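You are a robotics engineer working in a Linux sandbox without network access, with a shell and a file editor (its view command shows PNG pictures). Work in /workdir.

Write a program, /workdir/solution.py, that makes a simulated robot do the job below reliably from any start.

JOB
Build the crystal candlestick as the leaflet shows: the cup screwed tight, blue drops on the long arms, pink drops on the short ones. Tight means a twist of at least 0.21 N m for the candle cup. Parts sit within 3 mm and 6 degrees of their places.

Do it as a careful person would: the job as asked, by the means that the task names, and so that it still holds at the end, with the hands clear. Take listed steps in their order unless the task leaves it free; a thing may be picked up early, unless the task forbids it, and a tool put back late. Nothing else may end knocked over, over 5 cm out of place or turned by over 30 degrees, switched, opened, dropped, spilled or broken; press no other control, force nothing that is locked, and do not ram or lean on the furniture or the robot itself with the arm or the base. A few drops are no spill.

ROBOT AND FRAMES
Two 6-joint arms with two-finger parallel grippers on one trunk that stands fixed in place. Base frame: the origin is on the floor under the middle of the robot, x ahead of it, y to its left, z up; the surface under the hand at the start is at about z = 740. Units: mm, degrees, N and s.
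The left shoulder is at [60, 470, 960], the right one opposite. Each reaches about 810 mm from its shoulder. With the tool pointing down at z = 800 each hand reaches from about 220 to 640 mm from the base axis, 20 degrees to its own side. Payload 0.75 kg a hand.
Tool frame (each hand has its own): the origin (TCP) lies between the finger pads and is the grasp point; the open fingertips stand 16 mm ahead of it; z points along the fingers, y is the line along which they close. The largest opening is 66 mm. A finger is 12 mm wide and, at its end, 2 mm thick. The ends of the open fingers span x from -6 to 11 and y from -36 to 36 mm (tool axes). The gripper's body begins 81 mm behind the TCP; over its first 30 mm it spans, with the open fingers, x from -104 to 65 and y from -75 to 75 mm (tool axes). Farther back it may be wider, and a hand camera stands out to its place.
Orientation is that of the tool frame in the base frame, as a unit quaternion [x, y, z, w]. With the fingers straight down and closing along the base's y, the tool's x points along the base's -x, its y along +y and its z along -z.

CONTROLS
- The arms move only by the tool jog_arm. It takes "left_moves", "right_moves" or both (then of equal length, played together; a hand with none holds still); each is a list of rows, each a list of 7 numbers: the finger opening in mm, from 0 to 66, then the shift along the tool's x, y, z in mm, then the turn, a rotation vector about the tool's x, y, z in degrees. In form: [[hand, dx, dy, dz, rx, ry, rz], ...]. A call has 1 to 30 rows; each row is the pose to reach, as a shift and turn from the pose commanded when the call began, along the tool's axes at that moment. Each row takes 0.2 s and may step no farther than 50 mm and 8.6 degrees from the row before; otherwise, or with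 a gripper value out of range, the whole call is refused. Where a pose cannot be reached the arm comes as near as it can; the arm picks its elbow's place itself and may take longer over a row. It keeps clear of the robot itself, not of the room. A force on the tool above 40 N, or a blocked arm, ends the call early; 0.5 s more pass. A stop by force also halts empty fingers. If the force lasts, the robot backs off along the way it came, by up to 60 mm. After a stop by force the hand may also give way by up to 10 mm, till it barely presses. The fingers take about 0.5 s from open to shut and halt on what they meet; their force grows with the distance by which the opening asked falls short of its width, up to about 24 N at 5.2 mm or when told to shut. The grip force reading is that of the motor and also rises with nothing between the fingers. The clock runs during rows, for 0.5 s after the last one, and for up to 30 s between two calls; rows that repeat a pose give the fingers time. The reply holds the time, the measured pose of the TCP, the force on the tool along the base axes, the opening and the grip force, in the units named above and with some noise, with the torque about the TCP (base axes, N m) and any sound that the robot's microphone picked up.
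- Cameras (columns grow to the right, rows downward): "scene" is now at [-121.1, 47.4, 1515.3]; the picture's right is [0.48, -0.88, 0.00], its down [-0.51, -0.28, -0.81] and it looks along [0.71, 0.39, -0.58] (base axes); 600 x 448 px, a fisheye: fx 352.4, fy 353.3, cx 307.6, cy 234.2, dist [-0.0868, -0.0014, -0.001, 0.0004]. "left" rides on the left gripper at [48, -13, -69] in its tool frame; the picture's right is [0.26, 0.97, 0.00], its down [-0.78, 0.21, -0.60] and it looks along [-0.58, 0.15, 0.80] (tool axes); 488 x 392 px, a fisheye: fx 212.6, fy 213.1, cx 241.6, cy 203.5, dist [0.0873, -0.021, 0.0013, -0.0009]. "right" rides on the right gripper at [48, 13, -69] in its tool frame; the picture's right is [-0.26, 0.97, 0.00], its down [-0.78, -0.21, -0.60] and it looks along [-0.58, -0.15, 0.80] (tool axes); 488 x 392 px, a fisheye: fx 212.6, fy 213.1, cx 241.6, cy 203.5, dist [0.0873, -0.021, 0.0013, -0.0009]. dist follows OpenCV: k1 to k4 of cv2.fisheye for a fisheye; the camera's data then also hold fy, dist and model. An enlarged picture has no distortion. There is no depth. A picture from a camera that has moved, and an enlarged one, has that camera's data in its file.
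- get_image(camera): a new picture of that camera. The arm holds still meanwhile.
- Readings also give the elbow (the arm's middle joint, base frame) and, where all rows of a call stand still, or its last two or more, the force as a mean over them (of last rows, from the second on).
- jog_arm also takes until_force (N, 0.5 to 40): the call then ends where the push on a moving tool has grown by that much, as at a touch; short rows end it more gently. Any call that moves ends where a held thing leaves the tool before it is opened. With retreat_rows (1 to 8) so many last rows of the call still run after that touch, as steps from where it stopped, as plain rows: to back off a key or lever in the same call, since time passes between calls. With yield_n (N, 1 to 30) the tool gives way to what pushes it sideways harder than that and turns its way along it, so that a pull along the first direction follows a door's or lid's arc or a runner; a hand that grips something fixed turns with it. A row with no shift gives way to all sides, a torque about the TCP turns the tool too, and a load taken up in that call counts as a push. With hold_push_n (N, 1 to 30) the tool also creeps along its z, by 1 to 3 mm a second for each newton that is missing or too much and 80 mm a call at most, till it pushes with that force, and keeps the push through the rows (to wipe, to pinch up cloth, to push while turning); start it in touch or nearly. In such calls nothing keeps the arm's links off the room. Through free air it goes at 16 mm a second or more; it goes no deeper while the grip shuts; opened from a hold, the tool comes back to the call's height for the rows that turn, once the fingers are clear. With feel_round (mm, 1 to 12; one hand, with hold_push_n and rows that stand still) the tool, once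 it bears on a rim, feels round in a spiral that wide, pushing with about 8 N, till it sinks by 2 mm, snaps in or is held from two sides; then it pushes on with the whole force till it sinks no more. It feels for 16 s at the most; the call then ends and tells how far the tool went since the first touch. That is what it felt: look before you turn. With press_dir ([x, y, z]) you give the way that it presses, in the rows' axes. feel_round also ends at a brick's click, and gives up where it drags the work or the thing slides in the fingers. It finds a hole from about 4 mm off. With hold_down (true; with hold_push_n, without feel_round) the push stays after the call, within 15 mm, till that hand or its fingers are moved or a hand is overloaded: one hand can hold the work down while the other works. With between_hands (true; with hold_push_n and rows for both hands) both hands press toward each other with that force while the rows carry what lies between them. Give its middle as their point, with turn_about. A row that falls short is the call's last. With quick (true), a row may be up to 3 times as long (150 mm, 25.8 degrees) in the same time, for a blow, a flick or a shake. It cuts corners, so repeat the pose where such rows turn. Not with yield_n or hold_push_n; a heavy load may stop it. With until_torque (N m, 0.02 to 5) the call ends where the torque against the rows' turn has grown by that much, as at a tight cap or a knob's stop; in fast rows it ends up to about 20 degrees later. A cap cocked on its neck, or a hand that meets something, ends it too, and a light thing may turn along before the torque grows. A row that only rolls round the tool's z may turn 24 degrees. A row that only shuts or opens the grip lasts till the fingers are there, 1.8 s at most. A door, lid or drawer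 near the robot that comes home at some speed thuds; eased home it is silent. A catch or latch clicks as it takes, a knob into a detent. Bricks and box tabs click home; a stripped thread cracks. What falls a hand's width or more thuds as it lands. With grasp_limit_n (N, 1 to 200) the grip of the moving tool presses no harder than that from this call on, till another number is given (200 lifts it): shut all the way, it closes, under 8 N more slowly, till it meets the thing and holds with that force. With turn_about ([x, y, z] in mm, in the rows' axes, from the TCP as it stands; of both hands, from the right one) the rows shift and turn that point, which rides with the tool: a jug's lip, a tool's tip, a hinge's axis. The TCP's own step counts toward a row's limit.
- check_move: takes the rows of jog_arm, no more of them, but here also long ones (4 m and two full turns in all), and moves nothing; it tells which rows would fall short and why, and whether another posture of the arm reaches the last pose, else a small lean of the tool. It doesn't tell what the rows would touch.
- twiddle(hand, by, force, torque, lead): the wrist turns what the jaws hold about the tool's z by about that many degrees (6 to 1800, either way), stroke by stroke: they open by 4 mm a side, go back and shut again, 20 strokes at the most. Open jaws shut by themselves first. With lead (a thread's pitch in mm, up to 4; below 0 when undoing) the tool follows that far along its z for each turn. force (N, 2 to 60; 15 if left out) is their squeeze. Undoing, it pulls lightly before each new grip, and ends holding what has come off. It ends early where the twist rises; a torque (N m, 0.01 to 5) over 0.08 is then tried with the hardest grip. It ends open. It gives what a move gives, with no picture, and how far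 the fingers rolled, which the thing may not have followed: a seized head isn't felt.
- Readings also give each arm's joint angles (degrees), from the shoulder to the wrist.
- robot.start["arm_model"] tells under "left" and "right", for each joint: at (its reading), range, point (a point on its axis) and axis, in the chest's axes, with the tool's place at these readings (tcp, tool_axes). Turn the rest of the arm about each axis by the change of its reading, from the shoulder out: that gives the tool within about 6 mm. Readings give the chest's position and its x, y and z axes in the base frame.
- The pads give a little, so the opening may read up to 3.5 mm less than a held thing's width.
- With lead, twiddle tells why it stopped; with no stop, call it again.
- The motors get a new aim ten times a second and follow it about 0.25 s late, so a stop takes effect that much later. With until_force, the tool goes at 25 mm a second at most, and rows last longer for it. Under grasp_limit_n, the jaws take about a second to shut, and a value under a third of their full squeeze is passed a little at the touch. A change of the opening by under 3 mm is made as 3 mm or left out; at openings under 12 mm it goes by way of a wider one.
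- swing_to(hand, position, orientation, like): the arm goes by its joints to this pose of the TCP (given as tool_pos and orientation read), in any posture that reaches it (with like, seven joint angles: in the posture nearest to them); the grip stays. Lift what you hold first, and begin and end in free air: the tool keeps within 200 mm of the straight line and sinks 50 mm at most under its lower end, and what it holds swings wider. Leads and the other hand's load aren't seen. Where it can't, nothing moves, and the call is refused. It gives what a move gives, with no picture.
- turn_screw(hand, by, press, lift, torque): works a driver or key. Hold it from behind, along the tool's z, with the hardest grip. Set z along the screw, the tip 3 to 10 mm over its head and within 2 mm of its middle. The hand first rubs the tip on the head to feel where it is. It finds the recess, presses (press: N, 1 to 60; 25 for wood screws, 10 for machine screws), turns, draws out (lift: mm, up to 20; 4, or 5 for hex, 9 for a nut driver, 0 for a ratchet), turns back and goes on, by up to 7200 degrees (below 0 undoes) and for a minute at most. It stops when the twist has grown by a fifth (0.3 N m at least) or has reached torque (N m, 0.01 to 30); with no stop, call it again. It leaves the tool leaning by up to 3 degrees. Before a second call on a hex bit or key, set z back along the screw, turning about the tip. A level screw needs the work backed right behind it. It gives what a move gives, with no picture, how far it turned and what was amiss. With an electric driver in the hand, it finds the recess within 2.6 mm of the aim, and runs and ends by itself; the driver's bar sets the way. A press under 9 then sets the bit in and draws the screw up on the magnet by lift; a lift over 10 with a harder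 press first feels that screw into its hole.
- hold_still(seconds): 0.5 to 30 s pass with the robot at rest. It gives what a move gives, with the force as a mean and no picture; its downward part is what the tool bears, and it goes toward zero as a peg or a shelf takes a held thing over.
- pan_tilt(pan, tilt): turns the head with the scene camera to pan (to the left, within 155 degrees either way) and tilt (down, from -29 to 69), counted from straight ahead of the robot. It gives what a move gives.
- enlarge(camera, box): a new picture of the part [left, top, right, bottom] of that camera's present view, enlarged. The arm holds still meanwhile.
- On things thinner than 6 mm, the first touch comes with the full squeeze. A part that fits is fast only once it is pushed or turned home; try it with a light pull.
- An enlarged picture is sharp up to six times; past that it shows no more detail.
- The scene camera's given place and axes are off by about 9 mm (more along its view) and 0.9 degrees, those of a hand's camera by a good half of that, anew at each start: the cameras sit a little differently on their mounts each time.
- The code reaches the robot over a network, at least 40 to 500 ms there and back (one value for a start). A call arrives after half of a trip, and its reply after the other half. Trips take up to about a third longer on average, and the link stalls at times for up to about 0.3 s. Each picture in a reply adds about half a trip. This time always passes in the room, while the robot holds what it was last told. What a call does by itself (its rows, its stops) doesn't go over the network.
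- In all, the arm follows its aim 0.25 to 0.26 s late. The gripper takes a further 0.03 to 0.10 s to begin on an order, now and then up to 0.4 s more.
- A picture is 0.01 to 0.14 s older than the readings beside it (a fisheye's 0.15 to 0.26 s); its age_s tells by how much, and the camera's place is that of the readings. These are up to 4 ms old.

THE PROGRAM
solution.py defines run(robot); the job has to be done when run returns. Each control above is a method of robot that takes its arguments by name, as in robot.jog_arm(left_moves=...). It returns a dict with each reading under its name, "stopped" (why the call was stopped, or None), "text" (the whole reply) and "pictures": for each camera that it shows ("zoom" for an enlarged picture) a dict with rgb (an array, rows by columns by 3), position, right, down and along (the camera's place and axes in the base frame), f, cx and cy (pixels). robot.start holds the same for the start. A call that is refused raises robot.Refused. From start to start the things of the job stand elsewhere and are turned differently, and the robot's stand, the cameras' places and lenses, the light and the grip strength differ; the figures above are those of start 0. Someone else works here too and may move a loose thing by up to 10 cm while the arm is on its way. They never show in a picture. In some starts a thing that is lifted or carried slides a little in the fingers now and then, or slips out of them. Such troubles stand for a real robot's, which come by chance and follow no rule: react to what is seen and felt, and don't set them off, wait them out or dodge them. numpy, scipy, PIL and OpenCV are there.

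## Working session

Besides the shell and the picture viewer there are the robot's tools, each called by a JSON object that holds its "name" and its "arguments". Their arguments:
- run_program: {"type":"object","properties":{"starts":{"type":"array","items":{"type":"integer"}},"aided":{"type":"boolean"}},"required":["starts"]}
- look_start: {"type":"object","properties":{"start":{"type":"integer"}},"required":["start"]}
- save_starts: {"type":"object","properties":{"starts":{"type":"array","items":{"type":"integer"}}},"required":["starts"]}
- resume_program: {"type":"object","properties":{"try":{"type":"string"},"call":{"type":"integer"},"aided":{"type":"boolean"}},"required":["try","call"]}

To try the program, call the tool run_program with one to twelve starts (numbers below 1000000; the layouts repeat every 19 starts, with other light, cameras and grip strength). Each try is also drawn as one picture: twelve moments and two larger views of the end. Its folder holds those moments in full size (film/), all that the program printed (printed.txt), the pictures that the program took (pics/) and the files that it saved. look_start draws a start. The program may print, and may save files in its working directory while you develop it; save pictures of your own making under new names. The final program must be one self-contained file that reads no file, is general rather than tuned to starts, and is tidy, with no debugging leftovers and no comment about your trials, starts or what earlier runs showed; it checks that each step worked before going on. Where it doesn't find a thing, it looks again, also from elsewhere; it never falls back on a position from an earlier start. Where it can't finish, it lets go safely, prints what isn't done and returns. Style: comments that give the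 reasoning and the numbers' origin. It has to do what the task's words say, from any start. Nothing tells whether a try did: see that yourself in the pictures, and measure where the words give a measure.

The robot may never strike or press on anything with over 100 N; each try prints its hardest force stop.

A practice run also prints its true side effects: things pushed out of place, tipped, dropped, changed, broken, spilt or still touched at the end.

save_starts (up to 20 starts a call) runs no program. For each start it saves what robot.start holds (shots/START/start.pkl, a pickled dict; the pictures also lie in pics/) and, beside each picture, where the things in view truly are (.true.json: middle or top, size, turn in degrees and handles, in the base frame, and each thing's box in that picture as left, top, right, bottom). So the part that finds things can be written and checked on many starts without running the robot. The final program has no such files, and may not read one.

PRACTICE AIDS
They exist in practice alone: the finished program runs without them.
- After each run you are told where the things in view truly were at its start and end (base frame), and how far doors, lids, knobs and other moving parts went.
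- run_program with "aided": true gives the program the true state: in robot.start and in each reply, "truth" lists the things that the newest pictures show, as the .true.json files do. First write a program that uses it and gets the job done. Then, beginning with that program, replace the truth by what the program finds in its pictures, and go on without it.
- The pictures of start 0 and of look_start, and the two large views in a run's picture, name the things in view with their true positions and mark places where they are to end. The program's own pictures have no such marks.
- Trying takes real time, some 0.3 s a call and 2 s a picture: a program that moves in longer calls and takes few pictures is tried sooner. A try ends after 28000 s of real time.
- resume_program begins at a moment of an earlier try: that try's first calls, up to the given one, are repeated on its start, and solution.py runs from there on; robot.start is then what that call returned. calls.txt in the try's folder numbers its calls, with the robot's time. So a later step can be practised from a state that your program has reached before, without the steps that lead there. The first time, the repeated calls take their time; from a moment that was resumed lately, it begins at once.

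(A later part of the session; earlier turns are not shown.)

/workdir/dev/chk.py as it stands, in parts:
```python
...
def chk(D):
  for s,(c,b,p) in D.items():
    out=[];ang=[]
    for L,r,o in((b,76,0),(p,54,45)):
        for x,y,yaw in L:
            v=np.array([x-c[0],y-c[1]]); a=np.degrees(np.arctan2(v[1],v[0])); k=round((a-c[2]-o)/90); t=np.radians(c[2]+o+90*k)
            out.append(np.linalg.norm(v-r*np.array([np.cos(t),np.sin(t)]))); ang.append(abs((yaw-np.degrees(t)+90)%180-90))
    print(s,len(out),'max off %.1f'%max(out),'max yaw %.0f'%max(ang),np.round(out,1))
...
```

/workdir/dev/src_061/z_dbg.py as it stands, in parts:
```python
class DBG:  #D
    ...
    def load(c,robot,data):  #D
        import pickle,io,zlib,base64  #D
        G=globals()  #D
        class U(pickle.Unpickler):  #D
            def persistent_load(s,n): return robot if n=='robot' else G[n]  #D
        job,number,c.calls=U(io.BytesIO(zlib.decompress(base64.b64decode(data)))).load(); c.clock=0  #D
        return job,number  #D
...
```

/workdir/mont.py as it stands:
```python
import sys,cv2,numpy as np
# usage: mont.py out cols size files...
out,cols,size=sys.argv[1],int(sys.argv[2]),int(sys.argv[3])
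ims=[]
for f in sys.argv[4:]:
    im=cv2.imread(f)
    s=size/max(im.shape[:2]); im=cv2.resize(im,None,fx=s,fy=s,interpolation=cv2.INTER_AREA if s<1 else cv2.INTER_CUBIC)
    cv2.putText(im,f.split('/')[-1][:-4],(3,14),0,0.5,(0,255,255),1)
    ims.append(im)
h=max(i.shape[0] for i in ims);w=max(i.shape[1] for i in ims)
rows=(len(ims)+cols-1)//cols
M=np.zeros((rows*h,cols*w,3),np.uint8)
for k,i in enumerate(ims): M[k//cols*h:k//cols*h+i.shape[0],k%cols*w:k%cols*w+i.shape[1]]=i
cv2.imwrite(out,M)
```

{"name": "run_program", "arguments": {"starts": [126,127,128,129,130,131,132,133,134,135,136,137]}}

```text
start 126: the program ran to its end; ended at 1392 s after 840 calls; force stops 0; side effects: none; picture: runs/061_start126/film.png
truly, at the start (base frame, mm): candlestick foot middle [568.0, 108.0, 817.0], turned 63.0 degrees; round stem bead middle [310.0, 168.0, 761.0], turned -154.0 degrees; long stem bead middle [564.0, -90.0, 768.0], turned -115.0 degrees; hook crown middle [505.0, 340.0, 748.0], turned -165.0 degrees; candle middle [447.0, -22.0, 775.0], turned -93.0 degrees; long prism drop middle [283.0, -86.0, 789.0], turned -6.0 degrees; long prism drop middle [329.0, -91.0, 789.0], turned -6.0 degrees; long prism drop middle [375.0, -95.0, 789.0], turned -6.0 degrees; long prism drop middle [420.0, -100.0, 789.0], turned -6.0 degrees; short prism drop middle [439.0, -169.0, 778.0], turned -2.0 degrees; short prism drop middle [485.0, -170.0, 778.0], turned -2.0 degrees; short prism drop middle [531.0, -171.0, 778.0], turned -2.0 degrees; short prism drop middle [577.0, -172.0, 778.0], turned -2.0 degrees; candle cup middle [418.0, 114.0, 755.0], turned 124.0 degrees; drop holder middle [352.0, -93.0, 753.0], turned -96.0 degrees; drop holder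 middle [508.0, -171.0, 753.0], turned -92.0 degrees
truly, at the end (base frame, mm): candlestick foot middle [324.0, 97.0, 817.0], turned -28.0 degrees; round stem bead middle [325.0, 97.0, 793.0], turned -146.0 degrees; long stem bead middle [325.0, 96.0, 842.0], turned -172.0 degrees; hook crown middle [325.0, 97.0, 878.0], turned 61.0 degrees; candle middle [325.0, 97.0, 934.0], turned -108.0 degrees; long prism drop middle [259.0, 132.0, 834.0], turned -28.0 degrees; long prism drop middle [391.0, 61.0, 834.0], turned 151.0 degrees; long prism drop middle [289.0, 30.0, 834.0], turned 62.0 degrees; long prism drop middle [360.0, 164.0, 834.0], turned -119.0 degrees; short prism drop middle [309.0, 148.0, 845.0], turned -74.0 degrees; short prism drop middle [272.0, 81.0, 845.0], turned 16.0 degrees; short prism drop middle [340.0, 45.0, 845.0], turned 106.0 degrees; candle cup middle [324.0, 97.0, 901.0], turned -8.0 degrees
The candlestick is built; the cup took 0.30 N m.

start 127: the program ran to its end; ended at 1547 s after 865 calls; force stops 0; side effects: none; picture: runs/061_start127/film.png
truly, at the start (base frame, mm): candlestick foot middle [581.0, 199.0, 817.0], turned -84.0 degrees; round stem bead middle [334.0, 233.0, 761.0], turned 8.0 degrees; long stem bead middle [431.0, 123.0, 768.0], turned 53.0 degrees; hook crown middle [582.0, 385.0, 748.0], turned -90.0 degrees; candle middle [428.0, 258.0, 775.0], turned 46.0 degrees; long prism drop middle [361.0, -38.0, 789.0], turned 16.0 degrees; long prism drop middle [405.0, -26.0, 789.0], turned 16.0 degrees; long prism drop middle [450.0, -13.0, 789.0], turned 16.0 degrees; long prism drop middle [494.0, -1.0, 789.0], turned 16.0 degrees; short prism drop middle [349.0, -144.0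, 778.0], turned -17.0 degrees; short prism drop middle [393.0, -157.0, 778.0], turned -17.0 degrees; short prism drop middle [437.0, -171.0, 778.0], turned -17.0 degrees; short prism drop middle [481.0, -184.0, 778.0], turned -17.0 degrees; candle cup middle [287.0, 38.0, 755.0], turned -36.0 degrees; drop holder middle [427.0, -20.0, 753.0], turned -74.0 degrees; drop holder middle [415.0, -164.0, 753.0], turned -107.0 degrees
truly, at the end (base frame, mm): candlestick foot middle [314.0, 109.0, 817.0], turned 144.0 degrees; round stem bead middle [313.0, 109.0, 793.0], turned -13.0 degrees; long stem bead middle [315.0, 109.0, 842.0], turned -86.0 degrees; hook crown middle [314.0, 109.0, 878.0], turned 54.0 degrees; candle middle [314.0, 109.0, 934.0], turned 24.0 degrees; long prism drop middle [253.0, 154.0, 834.0], turned -36.0 degrees; long prism drop middle [376.0, 64.0, 834.0], turned 143.0 degrees; long prism drop middle [269.0, 47.0, 834.0], turned 53.0 degrees; long prism drop middle [359.0, 170.0, 834.0], turned -127.0 degrees; short prism drop middle [306.0, 162.0, 845.0], turned -81.0 degrees; short prism drop middle [261.0, 100.0, 845.0], turned 8.0 degrees; short prism drop middle [323.0, 55.0, 845.0], turned 98.0 degrees; candle cup middle [314.0, 109.0, 901.0], turned 15.0 degrees
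The candlestick is built; the cup took 0.28 N m.

start 128: the program ran to its end; ended at 1930 s after 1089 calls; force stops 0; side effects: none; picture: runs/061_start128/film.png
truly, at the start (base frame, mm): candlestick foot middle [521.0, 27.0, 817.0], turned 165.0 degrees; round stem bead middle [387.0, 62.0, 761.0], turned -169.0 degrees; long stem bead middle [333.0, -210.0, 768.0], turned 74.0 degrees; hook crown middle [477.0, 228.0, 748.0], turned 41.0 degrees; candle middle [479.0, -139.0, 775.0], turned 174.0 degrees; long prism drop middle [440.0, -235.0, 789.0], turned 1.0 degrees; long prism drop middle [486.0, -234.0, 789.0], turned 1.0 degrees; long prism drop middle [532.0, -233.0, 789.0], turned 1.0 degrees; long prism drop middle [578.0, -232.0, 789.0], turned 1.0 degrees; short prism drop middle [413.0, -320.0, 778.0], turned -12.0 degrees; short prism drop middle [458.0, -330.0, 778.0], turned -12.0 degrees; short prism drop middle [503.0, -339.0, 778.0], turned -12.0 degrees; short prism drop middle [548.0, -349.0, 778.0], turned -12.0 degrees; candle cup middle [554.0, -76.0, 755.0], turned -151.0 degrees; drop holder middle [509.0, -233.0, 753.0], turned -89.0 degrees; drop holder middle [481.0, -335.0, 753.0], turned -102.0 degrees
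truly, at the end (base frame, mm): candlestick foot middle [319.0, 64.0, 817.0], turned 57.0 degrees; round stem bead middle [319.0, 63.0, 793.0], turned 76.0 degrees; long stem bead middle [319.0, 64.0, 842.0], turned 12.0 degrees; hook crown middle [319.0, 64.0, 878.0], turned -123.0 degrees; candle middle [319.0, 64.0, 934.0], turned -165.0 degrees; long prism drop middle [254.0, 105.0, 834.0], turned -33.0 degrees; long prism drop middle [278.0, 0.0, 834.0], turned 57.0 degrees; long prism drop middle [382.0, 23.0, 834.0], turned 147.0 degrees; long prism drop middle [361.0, 128.0, 834.0], turned -123.0 degrees; short prism drop middle [371.0, 76.0, 845.0], turned -168.0 degrees; short prism drop middle [307.0, 117.0, 845.0], turned -77.0 degrees; short prism drop middle [266.0, 53.0, 845.0], turned 12.0 degrees; short prism drop middle [331.0, 11.0, 845.0], turned 102.0 degrees; candle cup middle [319.0, 64.0, 901.0], turned 95.0 degrees; drop holder middle [480.0, -335.0, 753.0], turned -102.0 degrees; drop holder middle [507.0, -235.0, 753.0], turned -88.0 degrees
Could not stand the foot within reach: the foot has not stayed where it was put.
The candlestick is built; the cup took 0.30 N m.

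start 129: the program ran to its end; ended at 1927 s after 1100 calls; force stops 0; side effects: none; picture: runs/061_start129/film.png
truly, at the start (base frame, mm): candlestick foot middle [531.0, -1.0, 817.0], turned -164.0 degrees; round stem bead middle [303.0, 160.0, 761.0], turned -24.0 degrees; long stem bead middle [497.0, 127.0, 768.0], turned 73.0 degrees; hook crown middle [497.0, 292.0, 748.0], turned -163.0 degrees; candle middle [307.0, 37.0, 775.0], turned -40.0 degrees; long prism drop middle [357.0, -131.0, 789.0], turned 3.0 degrees; long prism drop middle [403.0, -128.0, 789.0], turned 3.0 degrees; long prism drop middle [449.0, -126.0, 789.0], turned 3.0 degrees; long prism drop middle [495.0, -123.0, 789.0], turned 3.0 degrees; short prism drop middle [452.0, -230.0, 778.0], turned -12.0 degrees; short prism drop middle [497.0, -239.0, 778.0], turned -12.0 degrees; short prism drop middle [542.0, -249.0, 778.0], turned -12.0 degrees; short prism drop middle [587.0, -259.0, 778.0], turned -12.0 degrees; candle cup middle [414.0, 108.0, 755.0], turned -117.0 degrees; drop holder middle [426.0, -127.0, 753.0], turned -87.0 degrees; drop holder middle [520.0, -244.0, 753.0], turned -102.0 degrees
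truly, at the end (base frame, mm): candlestick foot middle [363.0, 51.0, 817.0], turned 156.0 degrees; round stem bead middle [363.0, 51.0, 793.0], turned -49.0 degrees; long stem bead middle [363.0, 52.0, 842.0], turned -45.0 degrees; hook crown middle [363.0, 52.0, 878.0], turned 65.0 degrees; candle middle [363.0, 51.0, 934.0], turned -79.0 degrees; long prism drop middle [295.0, 83.0, 834.0], turned -24.0 degrees; long prism drop middle [332.0, -18.0, 834.0], turned 65.0 degrees; long prism drop middle [432.0, 20.0, 834.0], turned 155.0 degrees; long prism drop middle [395.0, 120.0, 834.0], turned -115.0 degrees; short prism drop middle [414.0, 70.0, 845.0], turned -160.0 degrees; short prism drop middle [344.0, 103.0, 845.0], turned -69.0 degrees; short prism drop middle [313.0, 32.0, 845.0], turned 20.0 degrees; short prism drop middle [382.0, 1.0, 845.0], turned 110.0 degrees; candle cup middle [363.0, 51.0, 901.0], turned 103.0 degrees; drop holder middle [520.0, -245.0, 753.0], turned -102.0 degrees
The candlestick is built; the cup took 0.28 N m.

start 130: the program ran to its end; ended at 1388 s after 753 calls; force stops 0; side effects: none; picture: runs/061_start130/film.png
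truly, at the start (base frame, mm): candlestick foot middle [389.0, 34.0, 817.0], turned -40.0 degrees; round stem bead middle [542.0, 17.0, 761.0], turned -51.0 degrees; long stem bead middle [581.0, -375.0, 768.0], turned -148.0 degrees; hook crown middle [544.0, 281.0, 748.0], turned -172.0 degrees; candle middle [538.0, -93.0, 775.0], turned 3.0 degrees; long prism drop middle [317.0, -163.0, 789.0], turned -17.0 degrees; long prism drop middle [361.0, -177.0, 789.0], turned -17.0 degrees; long prism drop middle [404.0, -191.0, 789.0], turned -17.0 degrees; long prism drop middle [448.0, -204.0, 789.0], turned -17.0 degrees; short prism drop middle [414.0, -272.0, 778.0], turned -3.0 degrees; short prism drop middle [460.0, -274.0, 778.0], turned -3.0 degrees; short prism drop middle [506.0, -276.0, 778.0], turned -3.0 degrees; short prism drop middle [552.0, -278.0, 778.0], turned -3.0 degrees; candle cup middle [378.0, 205.0, 755.0], turned 148.0 degrees; drop holder middle [382.0, -184.0, 753.0], turned -107.0 degrees; drop holder middle [483.0, -275.0, 753.0], turned -93.0 degrees
truly, at the end (base frame, mm): candlestick foot middle [316.0, 47.0, 817.0], turned -19.0 degrees; round stem bead middle [316.0, 47.0, 793.0], turned -3.0 degrees; long stem bead middle [316.0, 47.0, 842.0], turned -74.0 degrees; hook crown middle [316.0, 47.0, 878.0], turned 160.0 degrees; candle middle [316.0, 47.0, 934.0], turned 35.0 degrees; long prism drop middle [290.0, -24.0, 834.0], turned 70.0 degrees; long prism drop middle [388.0, 21.0, 834.0], turned 160.0 degrees; long prism drop middle [342.0, 120.0, 834.0], turned -110.0 degrees; long prism drop middle [244.0, 73.0, 834.0], turned -21.0 degrees; short prism drop middle [293.0, 96.0, 845.0], turned -65.0 degrees;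 short prism drop middle [365.0, 71.0, 845.0], turned -156.0 degrees; short prism drop middle [266.0, 24.0, 845.0], turned 24.0 degrees; short prism drop middle [339.0, -1.0, 845.0], turned 114.0 degrees; candle cup middle [316.0, 47.0, 901.0], turned 106.0 degrees; drop holder middle [483.0, -276.0, 753.0], turned -92.0 degrees; drop holder middle [382.0, -184.0, 753.0], turned -107.0 degrees
The candlestick is built; the cup took 0.32 N m.

start 131: the program ran to its end; ended at 1392 s after 846 calls; force stops 0; side effects: none; picture: runs/061_start131/film.png
truly, at the start (base frame, mm): candlestick foot middle [456.0, 48.0, 817.0], turned 53.0 degrees; round stem bead middle [307.0, -124.0, 761.0], turned 91.0 degrees; long stem bead middle [530.0, -365.0, 768.0], turned 90.0 degrees; hook crown middle [443.0, 260.0, 748.0], turned -77.0 degrees; candle middle [286.0, -273.0, 775.0], turned 117.0 degrees; long prism drop middle [371.0, -205.0, 789.0], turned 7.0 degrees; long prism drop middle [417.0, -199.0, 789.0], turned 7.0 degrees; long prism drop middle [462.0, -194.0, 789.0], turned 7.0 degrees; long prism drop middle [508.0, -189.0, 789.0], turned 7.0 degrees; short prism drop middle [421.0, -270.0, 778.0], turned 0.0 degrees; short prism drop middle [467.0, -270.0, 778.0], turned 0.0 degrees; short prism drop middle [513.0, -270.0, 778.0], turned 0.0 degrees; short prism drop middle [559.0, -270.0, 778.0], turned 0.0 degrees; candle cup middle [611.0, -47.0, 755.0], turned 107.0 degrees; drop holder middle [440.0, -197.0, 753.0], turned -83.0 degrees; drop holder middle [490.0, -270.0, 753.0], turned -90.0 degrees
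truly, at the end (base frame, mm): candlestick foot middle [331.0, 70.0, 817.0], turned -52.0 degrees; round stem bead middle [331.0, 70.0, 793.0], turned 47.0 degrees; long stem bead middle [331.0, 70.0, 842.0], turned 7.0 degrees; hook crown middle [331.0, 70.0, 878.0], turned 127.0 degrees; candle middle [331.0, 70.0, 934.0], turned 36.0 degrees; long prism drop middle [285.0, 130.0, 834.0], turned -53.0 degrees; long prism drop middle [270.0, 24.0, 834.0], turned 37.0 degrees; long prism drop middle [376.0, 10.0, 834.0], turned 127.0 degrees; long prism drop middle [391.0, 116.0, 834.0], turned -143.0 degrees; short prism drop middle [384.0, 63.0, 845.0], turned 172.0 degrees; short prism drop middle [338.0, 124.0, 845.0], turned -98.0 degrees; short prism drop middle [278.0, 77.0, 845.0], turned -8.0 degrees; short prism drop middle [323.0, 17.0, 845.0], turned 82.0 degrees; candle cup middle [331.0, 70.0, 901.0], turned -11.0 degrees; drop holder middle [488.0, -270.0, 753.0], turned -90.0 degrees; drop holder middle [437.0, -197.0, 753.0], turned -84.0 degrees
The candlestick is built; the cup took 0.28 N m.

start 132: the program ran to its end; ended at 1608 s after 907 calls; force stops 0; side effects: none; picture: runs/061_start132/film.png
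truly, at the start (base frame, mm): candlestick foot middle [493.0, 2.0, 817.0], turned -87.0 degrees; round stem bead middle [605.0, -110.0, 761.0], turned 88.0 degrees; long stem bead middle [433.0, -105.0, 768.0], turned 133.0 degrees; hook crown middle [509.0, 197.0, 748.0], turned -81.0 degrees; candle middle [379.0, 164.0, 775.0], turned 98.0 degrees; long prism drop middle [464.0, -199.0, 789.0], turned 10.0 degrees; long prism drop middle [510.0, -191.0, 789.0], turned 10.0 degrees; long prism drop middle [555.0, -184.0, 789.0], turned 10.0 degrees; long prism drop middle [600.0, -176.0, 789.0], turned 10.0 degrees; short prism drop middle [340.0, -302.0, 778.0], turned 13.0 degrees; short prism drop middle [385.0, -292.0, 778.0], turned 13.0 degrees; short prism drop middle [430.0, -282.0, 778.0], turned 13.0 degrees; short prism drop middle [475.0, -271.0, 778.0], turned 13.0 degrees; candle cup middle [585.0, 62.0, 755.0], turned 152.0 degrees; drop holder middle [407.0, -287.0, 753.0], turned -77.0 degrees; drop holder middle [532.0, -187.0, 753.0], turned -80.0 degrees
truly, at the end (base frame, mm): candlestick foot middle [322.0, 24.0, 817.0], turned 13.0 degrees; round stem bead middle [322.0, 24.0, 793.0], turned -59.0 degrees; long stem bead middle [323.0, 24.0, 842.0], turned -107.0 degrees; hook crown middle [322.0, 24.0, 878.0], turned 13.0 degrees; candle middle [322.0, 23.0, 934.0], turned 129.0 degrees; long prism drop middle [396.0, 42.0, 834.0], turned -166.0 degrees; long prism drop middle [304.0, 98.0, 834.0], turned -77.0 degrees; long prism drop middle [339.0, -51.0, 834.0], turned -77.0 degrees; long prism drop middle [248.0, 5.0, 834.0], turned 13.0 degrees; short prism drop middle [276.0, 52.0, 845.0], turned -32.0 degrees; short prism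 drop middle [350.0, 70.0, 845.0], turned -121.0 degrees; short prism drop middle [295.0, -21.0, 845.0], turned 58.0 degrees; short prism drop middle [368.0, -4.0, 845.0], turned 148.0 degrees; candle cup middle [322.0, 24.0, 901.0], turned -177.0 degrees; drop holder middle [406.0, -287.0, 753.0], turned -77.0 degrees
The candlestick is built; the cup took 0.28 N m.

start 133: the program ran to its end; ended at 1916 s after 1242 calls; force stops 0; side effects: none; picture: runs/061_start133/film.png
truly, at the start (base frame, mm): candlestick foot middle [538.0, -27.0, 817.0], turned 3.0 degrees; round stem bead middle [622.0, 87.0, 761.0], turned 54.0 degrees; long stem bead middle [372.0, -216.0, 768.0], turned 149.0 degrees; hook crown middle [496.0, 295.0, 748.0], turned 131.0 degrees; candle middle [405.0, 39.0, 775.0], turned 180.0 degrees; long prism drop middle [497.0, -128.0, 789.0], turned -1.0 degrees; long prism drop middle [543.0, -128.0, 789.0], turned -1.0 degrees; long prism drop middle [589.0, -129.0, 789.0], turned -1.0 degrees; long prism drop middle [635.0, -130.0, 789.0], turned -1.0 degrees; short prism drop middle [458.0, -205.0, 778.0], turned -9.0 degrees; short prism drop middle [504.0, -212.0, 778.0], turned -9.0 degrees; short prism drop middle [549.0, -219.0, 778.0], turned -9.0 degrees; short prism drop middle [595.0, -226.0, 778.0], turned -9.0 degrees; candle cup middle [462.0, 65.0, 755.0], turned -160.0 degrees; drop holder middle [527.0, -215.0, 753.0], turned -99.0 degrees; drop holder middle [566.0, -129.0, 753.0], turned -91.0 degrees
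truly, at the end (base frame, mm): candlestick foot middle [369.0, 53.0, 817.0], turned -81.0 degrees; round stem bead middle [369.0, 53.0, 793.0], turned -67.0 degrees; long stem bead middle [369.0, 53.0, 842.0], turned 77.0 degrees; hook crown middle [370.0, 53.0, 878.0], turned -81.0 degrees; candle middle [369.0, 53.0, 934.0], turned 159.0 degrees; long prism drop middle [358.0, 128.0, 834.0], turned -81.0 degrees; long prism drop middle [295.0, 42.0, 834.0], turned 9.0 degrees; long prism drop middle [381.0, -22.0, 834.0], turned 99.0 degrees; long prism drop middle [445.0, 64.0, 834.0], turned -172.0 degrees; short prism drop middle [412.0, 22.0, 845.0], turned 144.0 degrees; short prism drop middle [401.0, 96.0, 845.0], turned -126.0 degrees; short prism drop middle [326.0, 85.0, 845.0], turned -37.0 degrees; short prism drop middle [338.0, 10.0, 845.0], turned 53.0 degrees; candle cup middle [369.0, 53.0, 901.0], turned 122.0 degrees
The candlestick is built; the cup took 0.30 N m.

start 134: the program ran to its end; ended at 1385 s after 842 calls; force stops 0; side effects: none; picture: runs/061_start134/film.png
truly, at the start (base frame, mm): candlestick foot middle [500.0, -65.0, 817.0], turned 158.0 degrees; round stem bead middle [296.0, 148.0, 761.0], turned -83.0 degrees; long stem bead middle [625.0, -138.0, 768.0], turned -105.0 degrees; hook crown middle [516.0, 167.0, 748.0], turned -60.0 degrees; candle middle [371.0, 23.0, 775.0], turned -159.0 degrees; long prism drop middle [378.0, -181.0, 789.0], turned -4.0 degrees; long prism drop middle [424.0, -184.0, 789.0], turned -4.0 degrees; long prism drop middle [470.0, -187.0, 789.0], turned -4.0 degrees; long prism drop middle [516.0, -190.0, 789.0], turned -4.0 degrees; short prism drop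 middle [431.0, -317.0, 778.0], turned 16.0 degrees; short prism drop middle [476.0, -304.0, 778.0], turned 16.0 degrees; short prism drop middle [520.0, -291.0, 778.0], turned 16.0 degrees; short prism drop middle [564.0, -278.0, 778.0], turned 16.0 degrees; candle cup middle [386.0, -52.0, 755.0], turned -15.0 degrees; drop holder middle [498.0, -298.0, 753.0], turned -74.0 degrees; drop holder middle [447.0, -185.0, 753.0], turned -94.0 degrees
truly, at the end (base frame, mm): candlestick foot middle [318.0, 34.0, 817.0], turned -84.0 degrees; round stem bead middle [318.0, 34.0, 793.0], turned 57.0 degrees; long stem bead middle [317.0, 35.0, 842.0], turned 43.0 degrees; hook crown middle [318.0, 34.0, 878.0], turned 6.0 degrees; candle middle [317.0, 34.0, 934.0], turned -160.0 degrees; long prism drop middle [393.0, 42.0, 834.0], turned -175.0 degrees; long prism drop middle [310.0, 110.0, 834.0], turned -84.0 degrees; long prism drop middle [326.0, -42.0, 834.0], turned 96.0 degrees; long prism drop middle [243.0, 26.0, 834.0], turned 6.0 degrees; short prism drop middle [277.0, 68.0, 845.0], turned -39.0 degrees; short prism drop middle [352.0, 76.0, 845.0], turned -129.0 degrees; short prism drop middle [283.0, -8.0, 845.0], turned 50.0 degrees; short prism drop middle [360.0, 0.0, 845.0], turned 141.0 degrees; candle cup middle [318.0, 34.0, 901.0], turned 76.0 degrees; drop holder middle [493.0, -300.0, 753.0], turned -73.0 degrees; drop holder middle [445.0, -186.0, 753.0], turned -94.0 degrees
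Could not put on the crown: the crown has slipped out.
The candlestick is built; the cup took 0.28 N m.

start 135: the program ran to its end; ended at 1612 s after 972 calls; force stops 0; side effects: none; picture: runs/061_start135/film.png
truly, at the start (base frame, mm): candlestick foot middle [331.0, 77.0, 817.0], turned -104.0 degrees; round stem bead middle [206.0, 260.0, 761.0], turned 124.0 degrees; long stem bead middle [464.0, 127.0, 768.0], turned -99.0 degrees; hook crown middle [416.0, 412.0, 748.0], turned 162.0 degrees; candle middle [504.0, -11.0, 775.0], turned -14.0 degrees; long prism drop middle [286.0, -47.0, 789.0], turned 3.0 degrees; long prism drop middle [332.0, -45.0, 789.0], turned 3.0 degrees; long prism drop middle [378.0, -43.0, 789.0], turned 3.0 degrees; long prism drop middle [424.0, -40.0, 789.0], turned 3.0 degrees; short prism drop middle [312.0, -143.0, 778.0], turned -13.0 degrees; short prism drop middle [357.0, -153.0, 778.0], turned -13.0 degrees; short prism drop middle [401.0, -164.0, 778.0], turned -13.0 degrees; short prism drop middle [446.0, -175.0, 778.0], turned -13.0 degrees; candle cup middle [415.0, 203.0, 755.0], turned -48.0 degrees; drop holder middle [355.0, -44.0, 753.0], turned -87.0 degrees; drop holder middle [379.0, -159.0, 753.0], turned -103.0 degrees
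truly, at the end (base frame, mm): candlestick foot middle [310.0, 143.0, 817.0], turned -57.0 degrees; round stem bead middle [310.0, 144.0, 793.0], turned -24.0 degrees; long stem bead middle [310.0, 143.0, 842.0], turned -79.0 degrees; hook crown middle [310.0, 143.0, 878.0], turned 123.0 degrees; candle middle [310.0, 143.0, 934.0], turned -32.0 degrees; long prism drop middle [351.0, 80.0, 834.0], turned 123.0 degrees; long prism drop middle [269.0, 206.0, 834.0], turned -57.0 degrees; long prism drop middle [375.0, 185.0, 834.0], turned -147.0 degrees; long prism drop middle [247.0, 101.0, 834.0], turned 33.0 degrees; short prism drop middle [321.0, 195.0, 845.0], turned -103.0 degrees; short prism drop middle [258.0, 154.0, 845.0], turned -12.0 degrees; short prism drop middle [300.0, 89.0, 845.0], turned 78.0 degrees; candle cup middle [310.0, 143.0, 901.0], turned -68.0 degrees; sample sign middle [600.0, 418.0, 757.0], turned -84.0 degrees
The candlestick is built; the cup took 0.30 N m.

start 136: the program ran to its end; ended at 1545 s after 1011 calls; force stops 0; side effects: none; picture: runs/061_start136/film.png
truly, at the start (base frame, mm): candlestick foot middle [469.0, 10.0, 817.0], turned -93.0 degrees; round stem bead middle [582.0, -11.0, 761.0], turned -121.0 degrees; long stem bead middle [499.0, -339.0, 768.0], turned 83.0 degrees; hook crown middle [463.0, 250.0, 748.0], turned 167.0 degrees; candle middle [346.0, -32.0, 775.0], turned 165.0 degrees; long prism drop middle [314.0, -106.0, 789.0], turned -10.0 degrees; long prism drop middle [359.0, -114.0, 789.0], turned -10.0 degrees; long prism drop middle [405.0, -122.0, 789.0], turned -10.0 degrees; long prism drop middle [450.0, -130.0, 789.0], turned -10.0 degrees; short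 prism drop middle [427.0, -209.0, 778.0], turned -8.0 degrees; short prism drop middle [473.0, -216.0, 778.0], turned -8.0 degrees; short prism drop middle [519.0, -222.0, 778.0], turned -8.0 degrees; short prism drop middle [564.0, -229.0, 778.0], turned -8.0 degrees; candle cup middle [599.0, -98.0, 755.0], turned -108.0 degrees; drop holder middle [382.0, -118.0, 753.0], turned -100.0 degrees; drop holder middle [496.0, -219.0, 753.0], turned -98.0 degrees
truly, at the end (base frame, mm): candlestick foot middle [318.0, 119.0, 817.0], turned 121.0 degrees; round stem bead middle [318.0, 118.0, 793.0], turned 17.0 degrees; long stem bead middle [318.0, 118.0, 842.0], turned -46.0 degrees; hook crown middle [318.0, 118.0, 878.0], turned 31.0 degrees; candle middle [318.0, 118.0, 934.0], turned 89.0 degrees; long prism drop middle [279.0, 183.0, 834.0], turned -59.0 degrees; long prism drop middle [253.0, 79.0, 834.0], turned 31.0 degrees; long prism drop middle [357.0, 55.0, 834.0], turned 121.0 degrees; long prism drop middle [383.0, 158.0, 834.0], turned -149.0 degrees; short prism drop middle [370.0, 106.0, 845.0], turned 166.0 degrees; short prism drop middle [331.0, 171.0, 845.0], turned -104.0 degrees; short prism drop middle [266.0, 131.0, 845.0], turned -14.0 degrees; short prism drop middle [306.0, 66.0, 845.0], turned 76.0 degrees; candle cup middle [318.0, 119.0, 901.0], turned 145.0 degrees; drop holder middle [494.0, -219.0, 753.0], turned -98.0 degrees
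The candlestick is built; the cup took 0.27 N m.

start 137: the program ran to its end; ended at 1258 s after 804 calls; force stops 0; side effects: none; picture: runs/061_start137/film.png
truly, at the start (base frame, mm): candlestick foot middle [350.0, 0.0, 817.0], turned 79.0 degrees; round stem bead middle [298.0, 157.0, 761.0], turned -14.0 degrees; long stem bead middle [390.0, 118.0, 768.0], turned 117.0 degrees; hook crown middle [526.0, 115.0, 748.0], turned -96.0 degrees; candle middle [560.0, -14.0, 775.0], turned 91.0 degrees; long prism drop middle [460.0, -112.0, 789.0], turned 1.0 degrees; long prism drop middle [506.0, -111.0, 789.0], turned 1.0 degrees; long prism drop middle [552.0, -110.0, 789.0], turned 1.0 degrees; long prism drop middle [598.0, -109.0, 789.0], turned 1.0 degrees; short prism drop middle [427.0, -213.0, 778.0], turned -13.0 degrees; short prism drop middle [472.0, -223.0, 778.0], turned -13.0 degrees; short prism drop middle [516.0, -234.0, 778.0], turned -13.0 degrees; short prism drop middle [561.0, -245.0, 778.0], turned -13.0 degrees; candle cup middle [482.0, -14.0, 755.0], turned 64.0 degrees; drop holder middle [494.0, -229.0, 753.0], turned -103.0 degrees; drop holder middle [529.0, -111.0, 753.0], turned -89.0 degrees
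truly, at the end (base frame, mm): candlestick foot middle [307.0, 25.0, 817.0], turned 102.0 degrees; round stem bead middle [307.0, 25.0, 793.0], turned 68.0 degrees; long stem bead middle [308.0, 25.0, 842.0], turned 137.0 degrees; hook crown middle [307.0, 26.0, 878.0], turned -79.0 degrees; candle middle [307.0, 25.0, 934.0], turned 115.0 degrees; long prism drop middle [322.0, -48.0, 834.0], turned 102.0 degrees; long prism drop middle [382.0, 41.0, 834.0], turned -169.0 degrees; long prism drop middle [292.0, 99.0, 834.0], turned -79.0 degrees; long prism drop middle [234.0, 10.0, 834.0], turned 11.0 degrees; short prism drop middle [263.0, 55.0, 845.0], turned -34.0 degrees; short prism drop middle [336.0, 71.0, 845.0], turned -124.0 degrees; short prism drop middle [278.0, -19.0, 845.0], turned 56.0 degrees; short prism drop middle [351.0, -4.0, 845.0], turned 146.0 degrees; candle cup middle [307.0, 25.0, 901.0], turned 109.0 degrees; drop holder middle [494.0, -228.0, 753.0], turned -104.0 degrees
The candlestick is built; the cup took 0.28 N m.
```

```bash
cd /workdir; python3 - <<'E'
import sys,glob,os,json; sys.path.insert(0,'dev')
from chk import chk
chk({
126:((325,97,61),[(259,132,-28),(391,61,151),(289,30,62),(360,164,-119)],[(309,148,-74),(272,81,16),(340,45,106)]),
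127:((314,109,54),[(253,154,-36),(376,64,143),(269,47,53),(359,170,-127)],[(306,162,-81),(261,100,8),(323,55,98)]),
128:((319,64,-123),[(254,105,-33),(278,0,57),(382,23,147),(361,128,-123)],[(371,76,-168),(307,117,-77),(266,53,12),(331,11,102)]),
129:((363,52,65),[(295,83,-24),(332,-18,65),(432,20,155),(395,120,-115)],[(414,70,-160),(344,103,-69),(313,32,20),(382,1,110)]),
130:((316,47,160),[(290,-24,70),(388,21,160),(342,120,-110),(244,73,-21)],[(293,96,-65),(365,71,-156),(266,24,24),(339,-1,114)]),
131:((331,70,127),[(285,130,-53),(270,24,37),(376,10,127),(391,116,-143)],[(384,63,172),(338,124,-98),(278,77,-8),(323,17,82)]),
132:((322,24,13),[(396,42,-166),(304,98,-77),(339,-51,-77),(248,5,13)],[(276,52,-32),(350,70,-121),(295,-21,58),(368,-4,148)]),
133:((370,53,-81),[(358,128,-81),(295,42,9),(381,-22,99),(445,64,-172)],[(412,22,144),(401,96,-126),(326,85,-37),(338,10,53)]),
134:((318,34,6),[(393,42,-175),(310,110,-84),(326,-42,96),(243,26,6)],[(277,68,-39),(352,76,-129),(283,-8,50),(360,0,141)]),
135:((310,143,123),[(351,80,123),(269,206,-57),(375,185,-147),(247,101,33)],[(321,195,-103),(258,154,-12),(300,89,78)]),
136:((318,118,31),[(279,183,-59),(253,79,31),(357,55,121),(383,158,-149)],[(370,106,166),(331,171,-104),(266,131,-14),(306,66,76)]),
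137:((307,26,-79),[(322,-48,102),(382,41,-169),(292,99,-79),(234,10,11)],[(263,55,-34),(336,71,-124),(278,-19,56),(351,-4,146)]),
})
def zs(s): return sorted(glob.glob('runs/061_start%d/pics/*_zoom.png'%s),key=lambda f:int(os.path.basename(f).split('_')[0]))
out=[]
for s in 126,127,135:
    z=zs(s); out+=[z[-8],z[-4],z[-2]]
open('/tmp/sel','w').write(' '.join(out)); out=[]
for s in 128,134:
    z=zs(s); sc=[i for i,f in enumerate(z) if json.load(open(f[:-3]+'json'))['position'][2]>1400]; print(s,sc); i=sc[2]
    out+=[z[i-5],z[i-4],z[i-3],z[i-1],z[i]]
open('/tmp/sel2','w').write(' '.join(out))
E
python3 mont.py /tmp/m.png 3 420 $(cat /tmp/sel) && python3 mont.py /tmp/m2.png 5 300 $(cat /tmp/sel2)
```

```text
126 7 max off 1.9 max yaw 1 [1.9 1.  1.  1.9 1.4 1.6 0.1]
127 7 max off 0.9 max yaw 1 [0.6 0.6 0.6 0.6 0.6 0.6 0.9]
128 8 max off 1.3 max yaw 1 [1.3 0.5 0.8 0.7 1.1 0.8 0.3 0.8]
129 8 max off 1.7 max yaw 1 [1.4 1.6 0.2 0.9 0.5 0.6 1.7 0.6]
130 8 max off 1.6 max yaw 1 [0.4 0.6 1.6 0.6 0.2 1.2 1.1 1. ]
131 8 max off 1.0 max yaw 0 [0.7 0.4 1.  0.7 0.7 0.7 0.7 0.7]
132 8 max off 1.9 max yaw 1 [0.9 0.9 1.  1.9 0.6 0.6 1.8 0.6]
133 8 max off 1.8 max yaw 1 [0.1 0.9 0.9 0.9 1.8 1.  0.4 0.7]
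134 8 max off 1.0 max yaw 1 [0.6 0.4 0.4 0.6 1.  0.  1.  0. ]
135 7 max off 1.7 max yaw 1 [0.8 0.8 1.4 1.  0.9 0.9 1.7]
136 8 max off 2.1 max yaw 0 [0.2 0.2 2.1 0.9 1.1 0.6 0.4 1.1]
137 8 max off 2.2 max yaw 1 [0.8 0.6 1.7 2.2 1.4 1.2 1.2 0.8]
128 [0, 1, 46, 47, 473, 474]
134 [0, 1, 70, 71, 332, 333]
```

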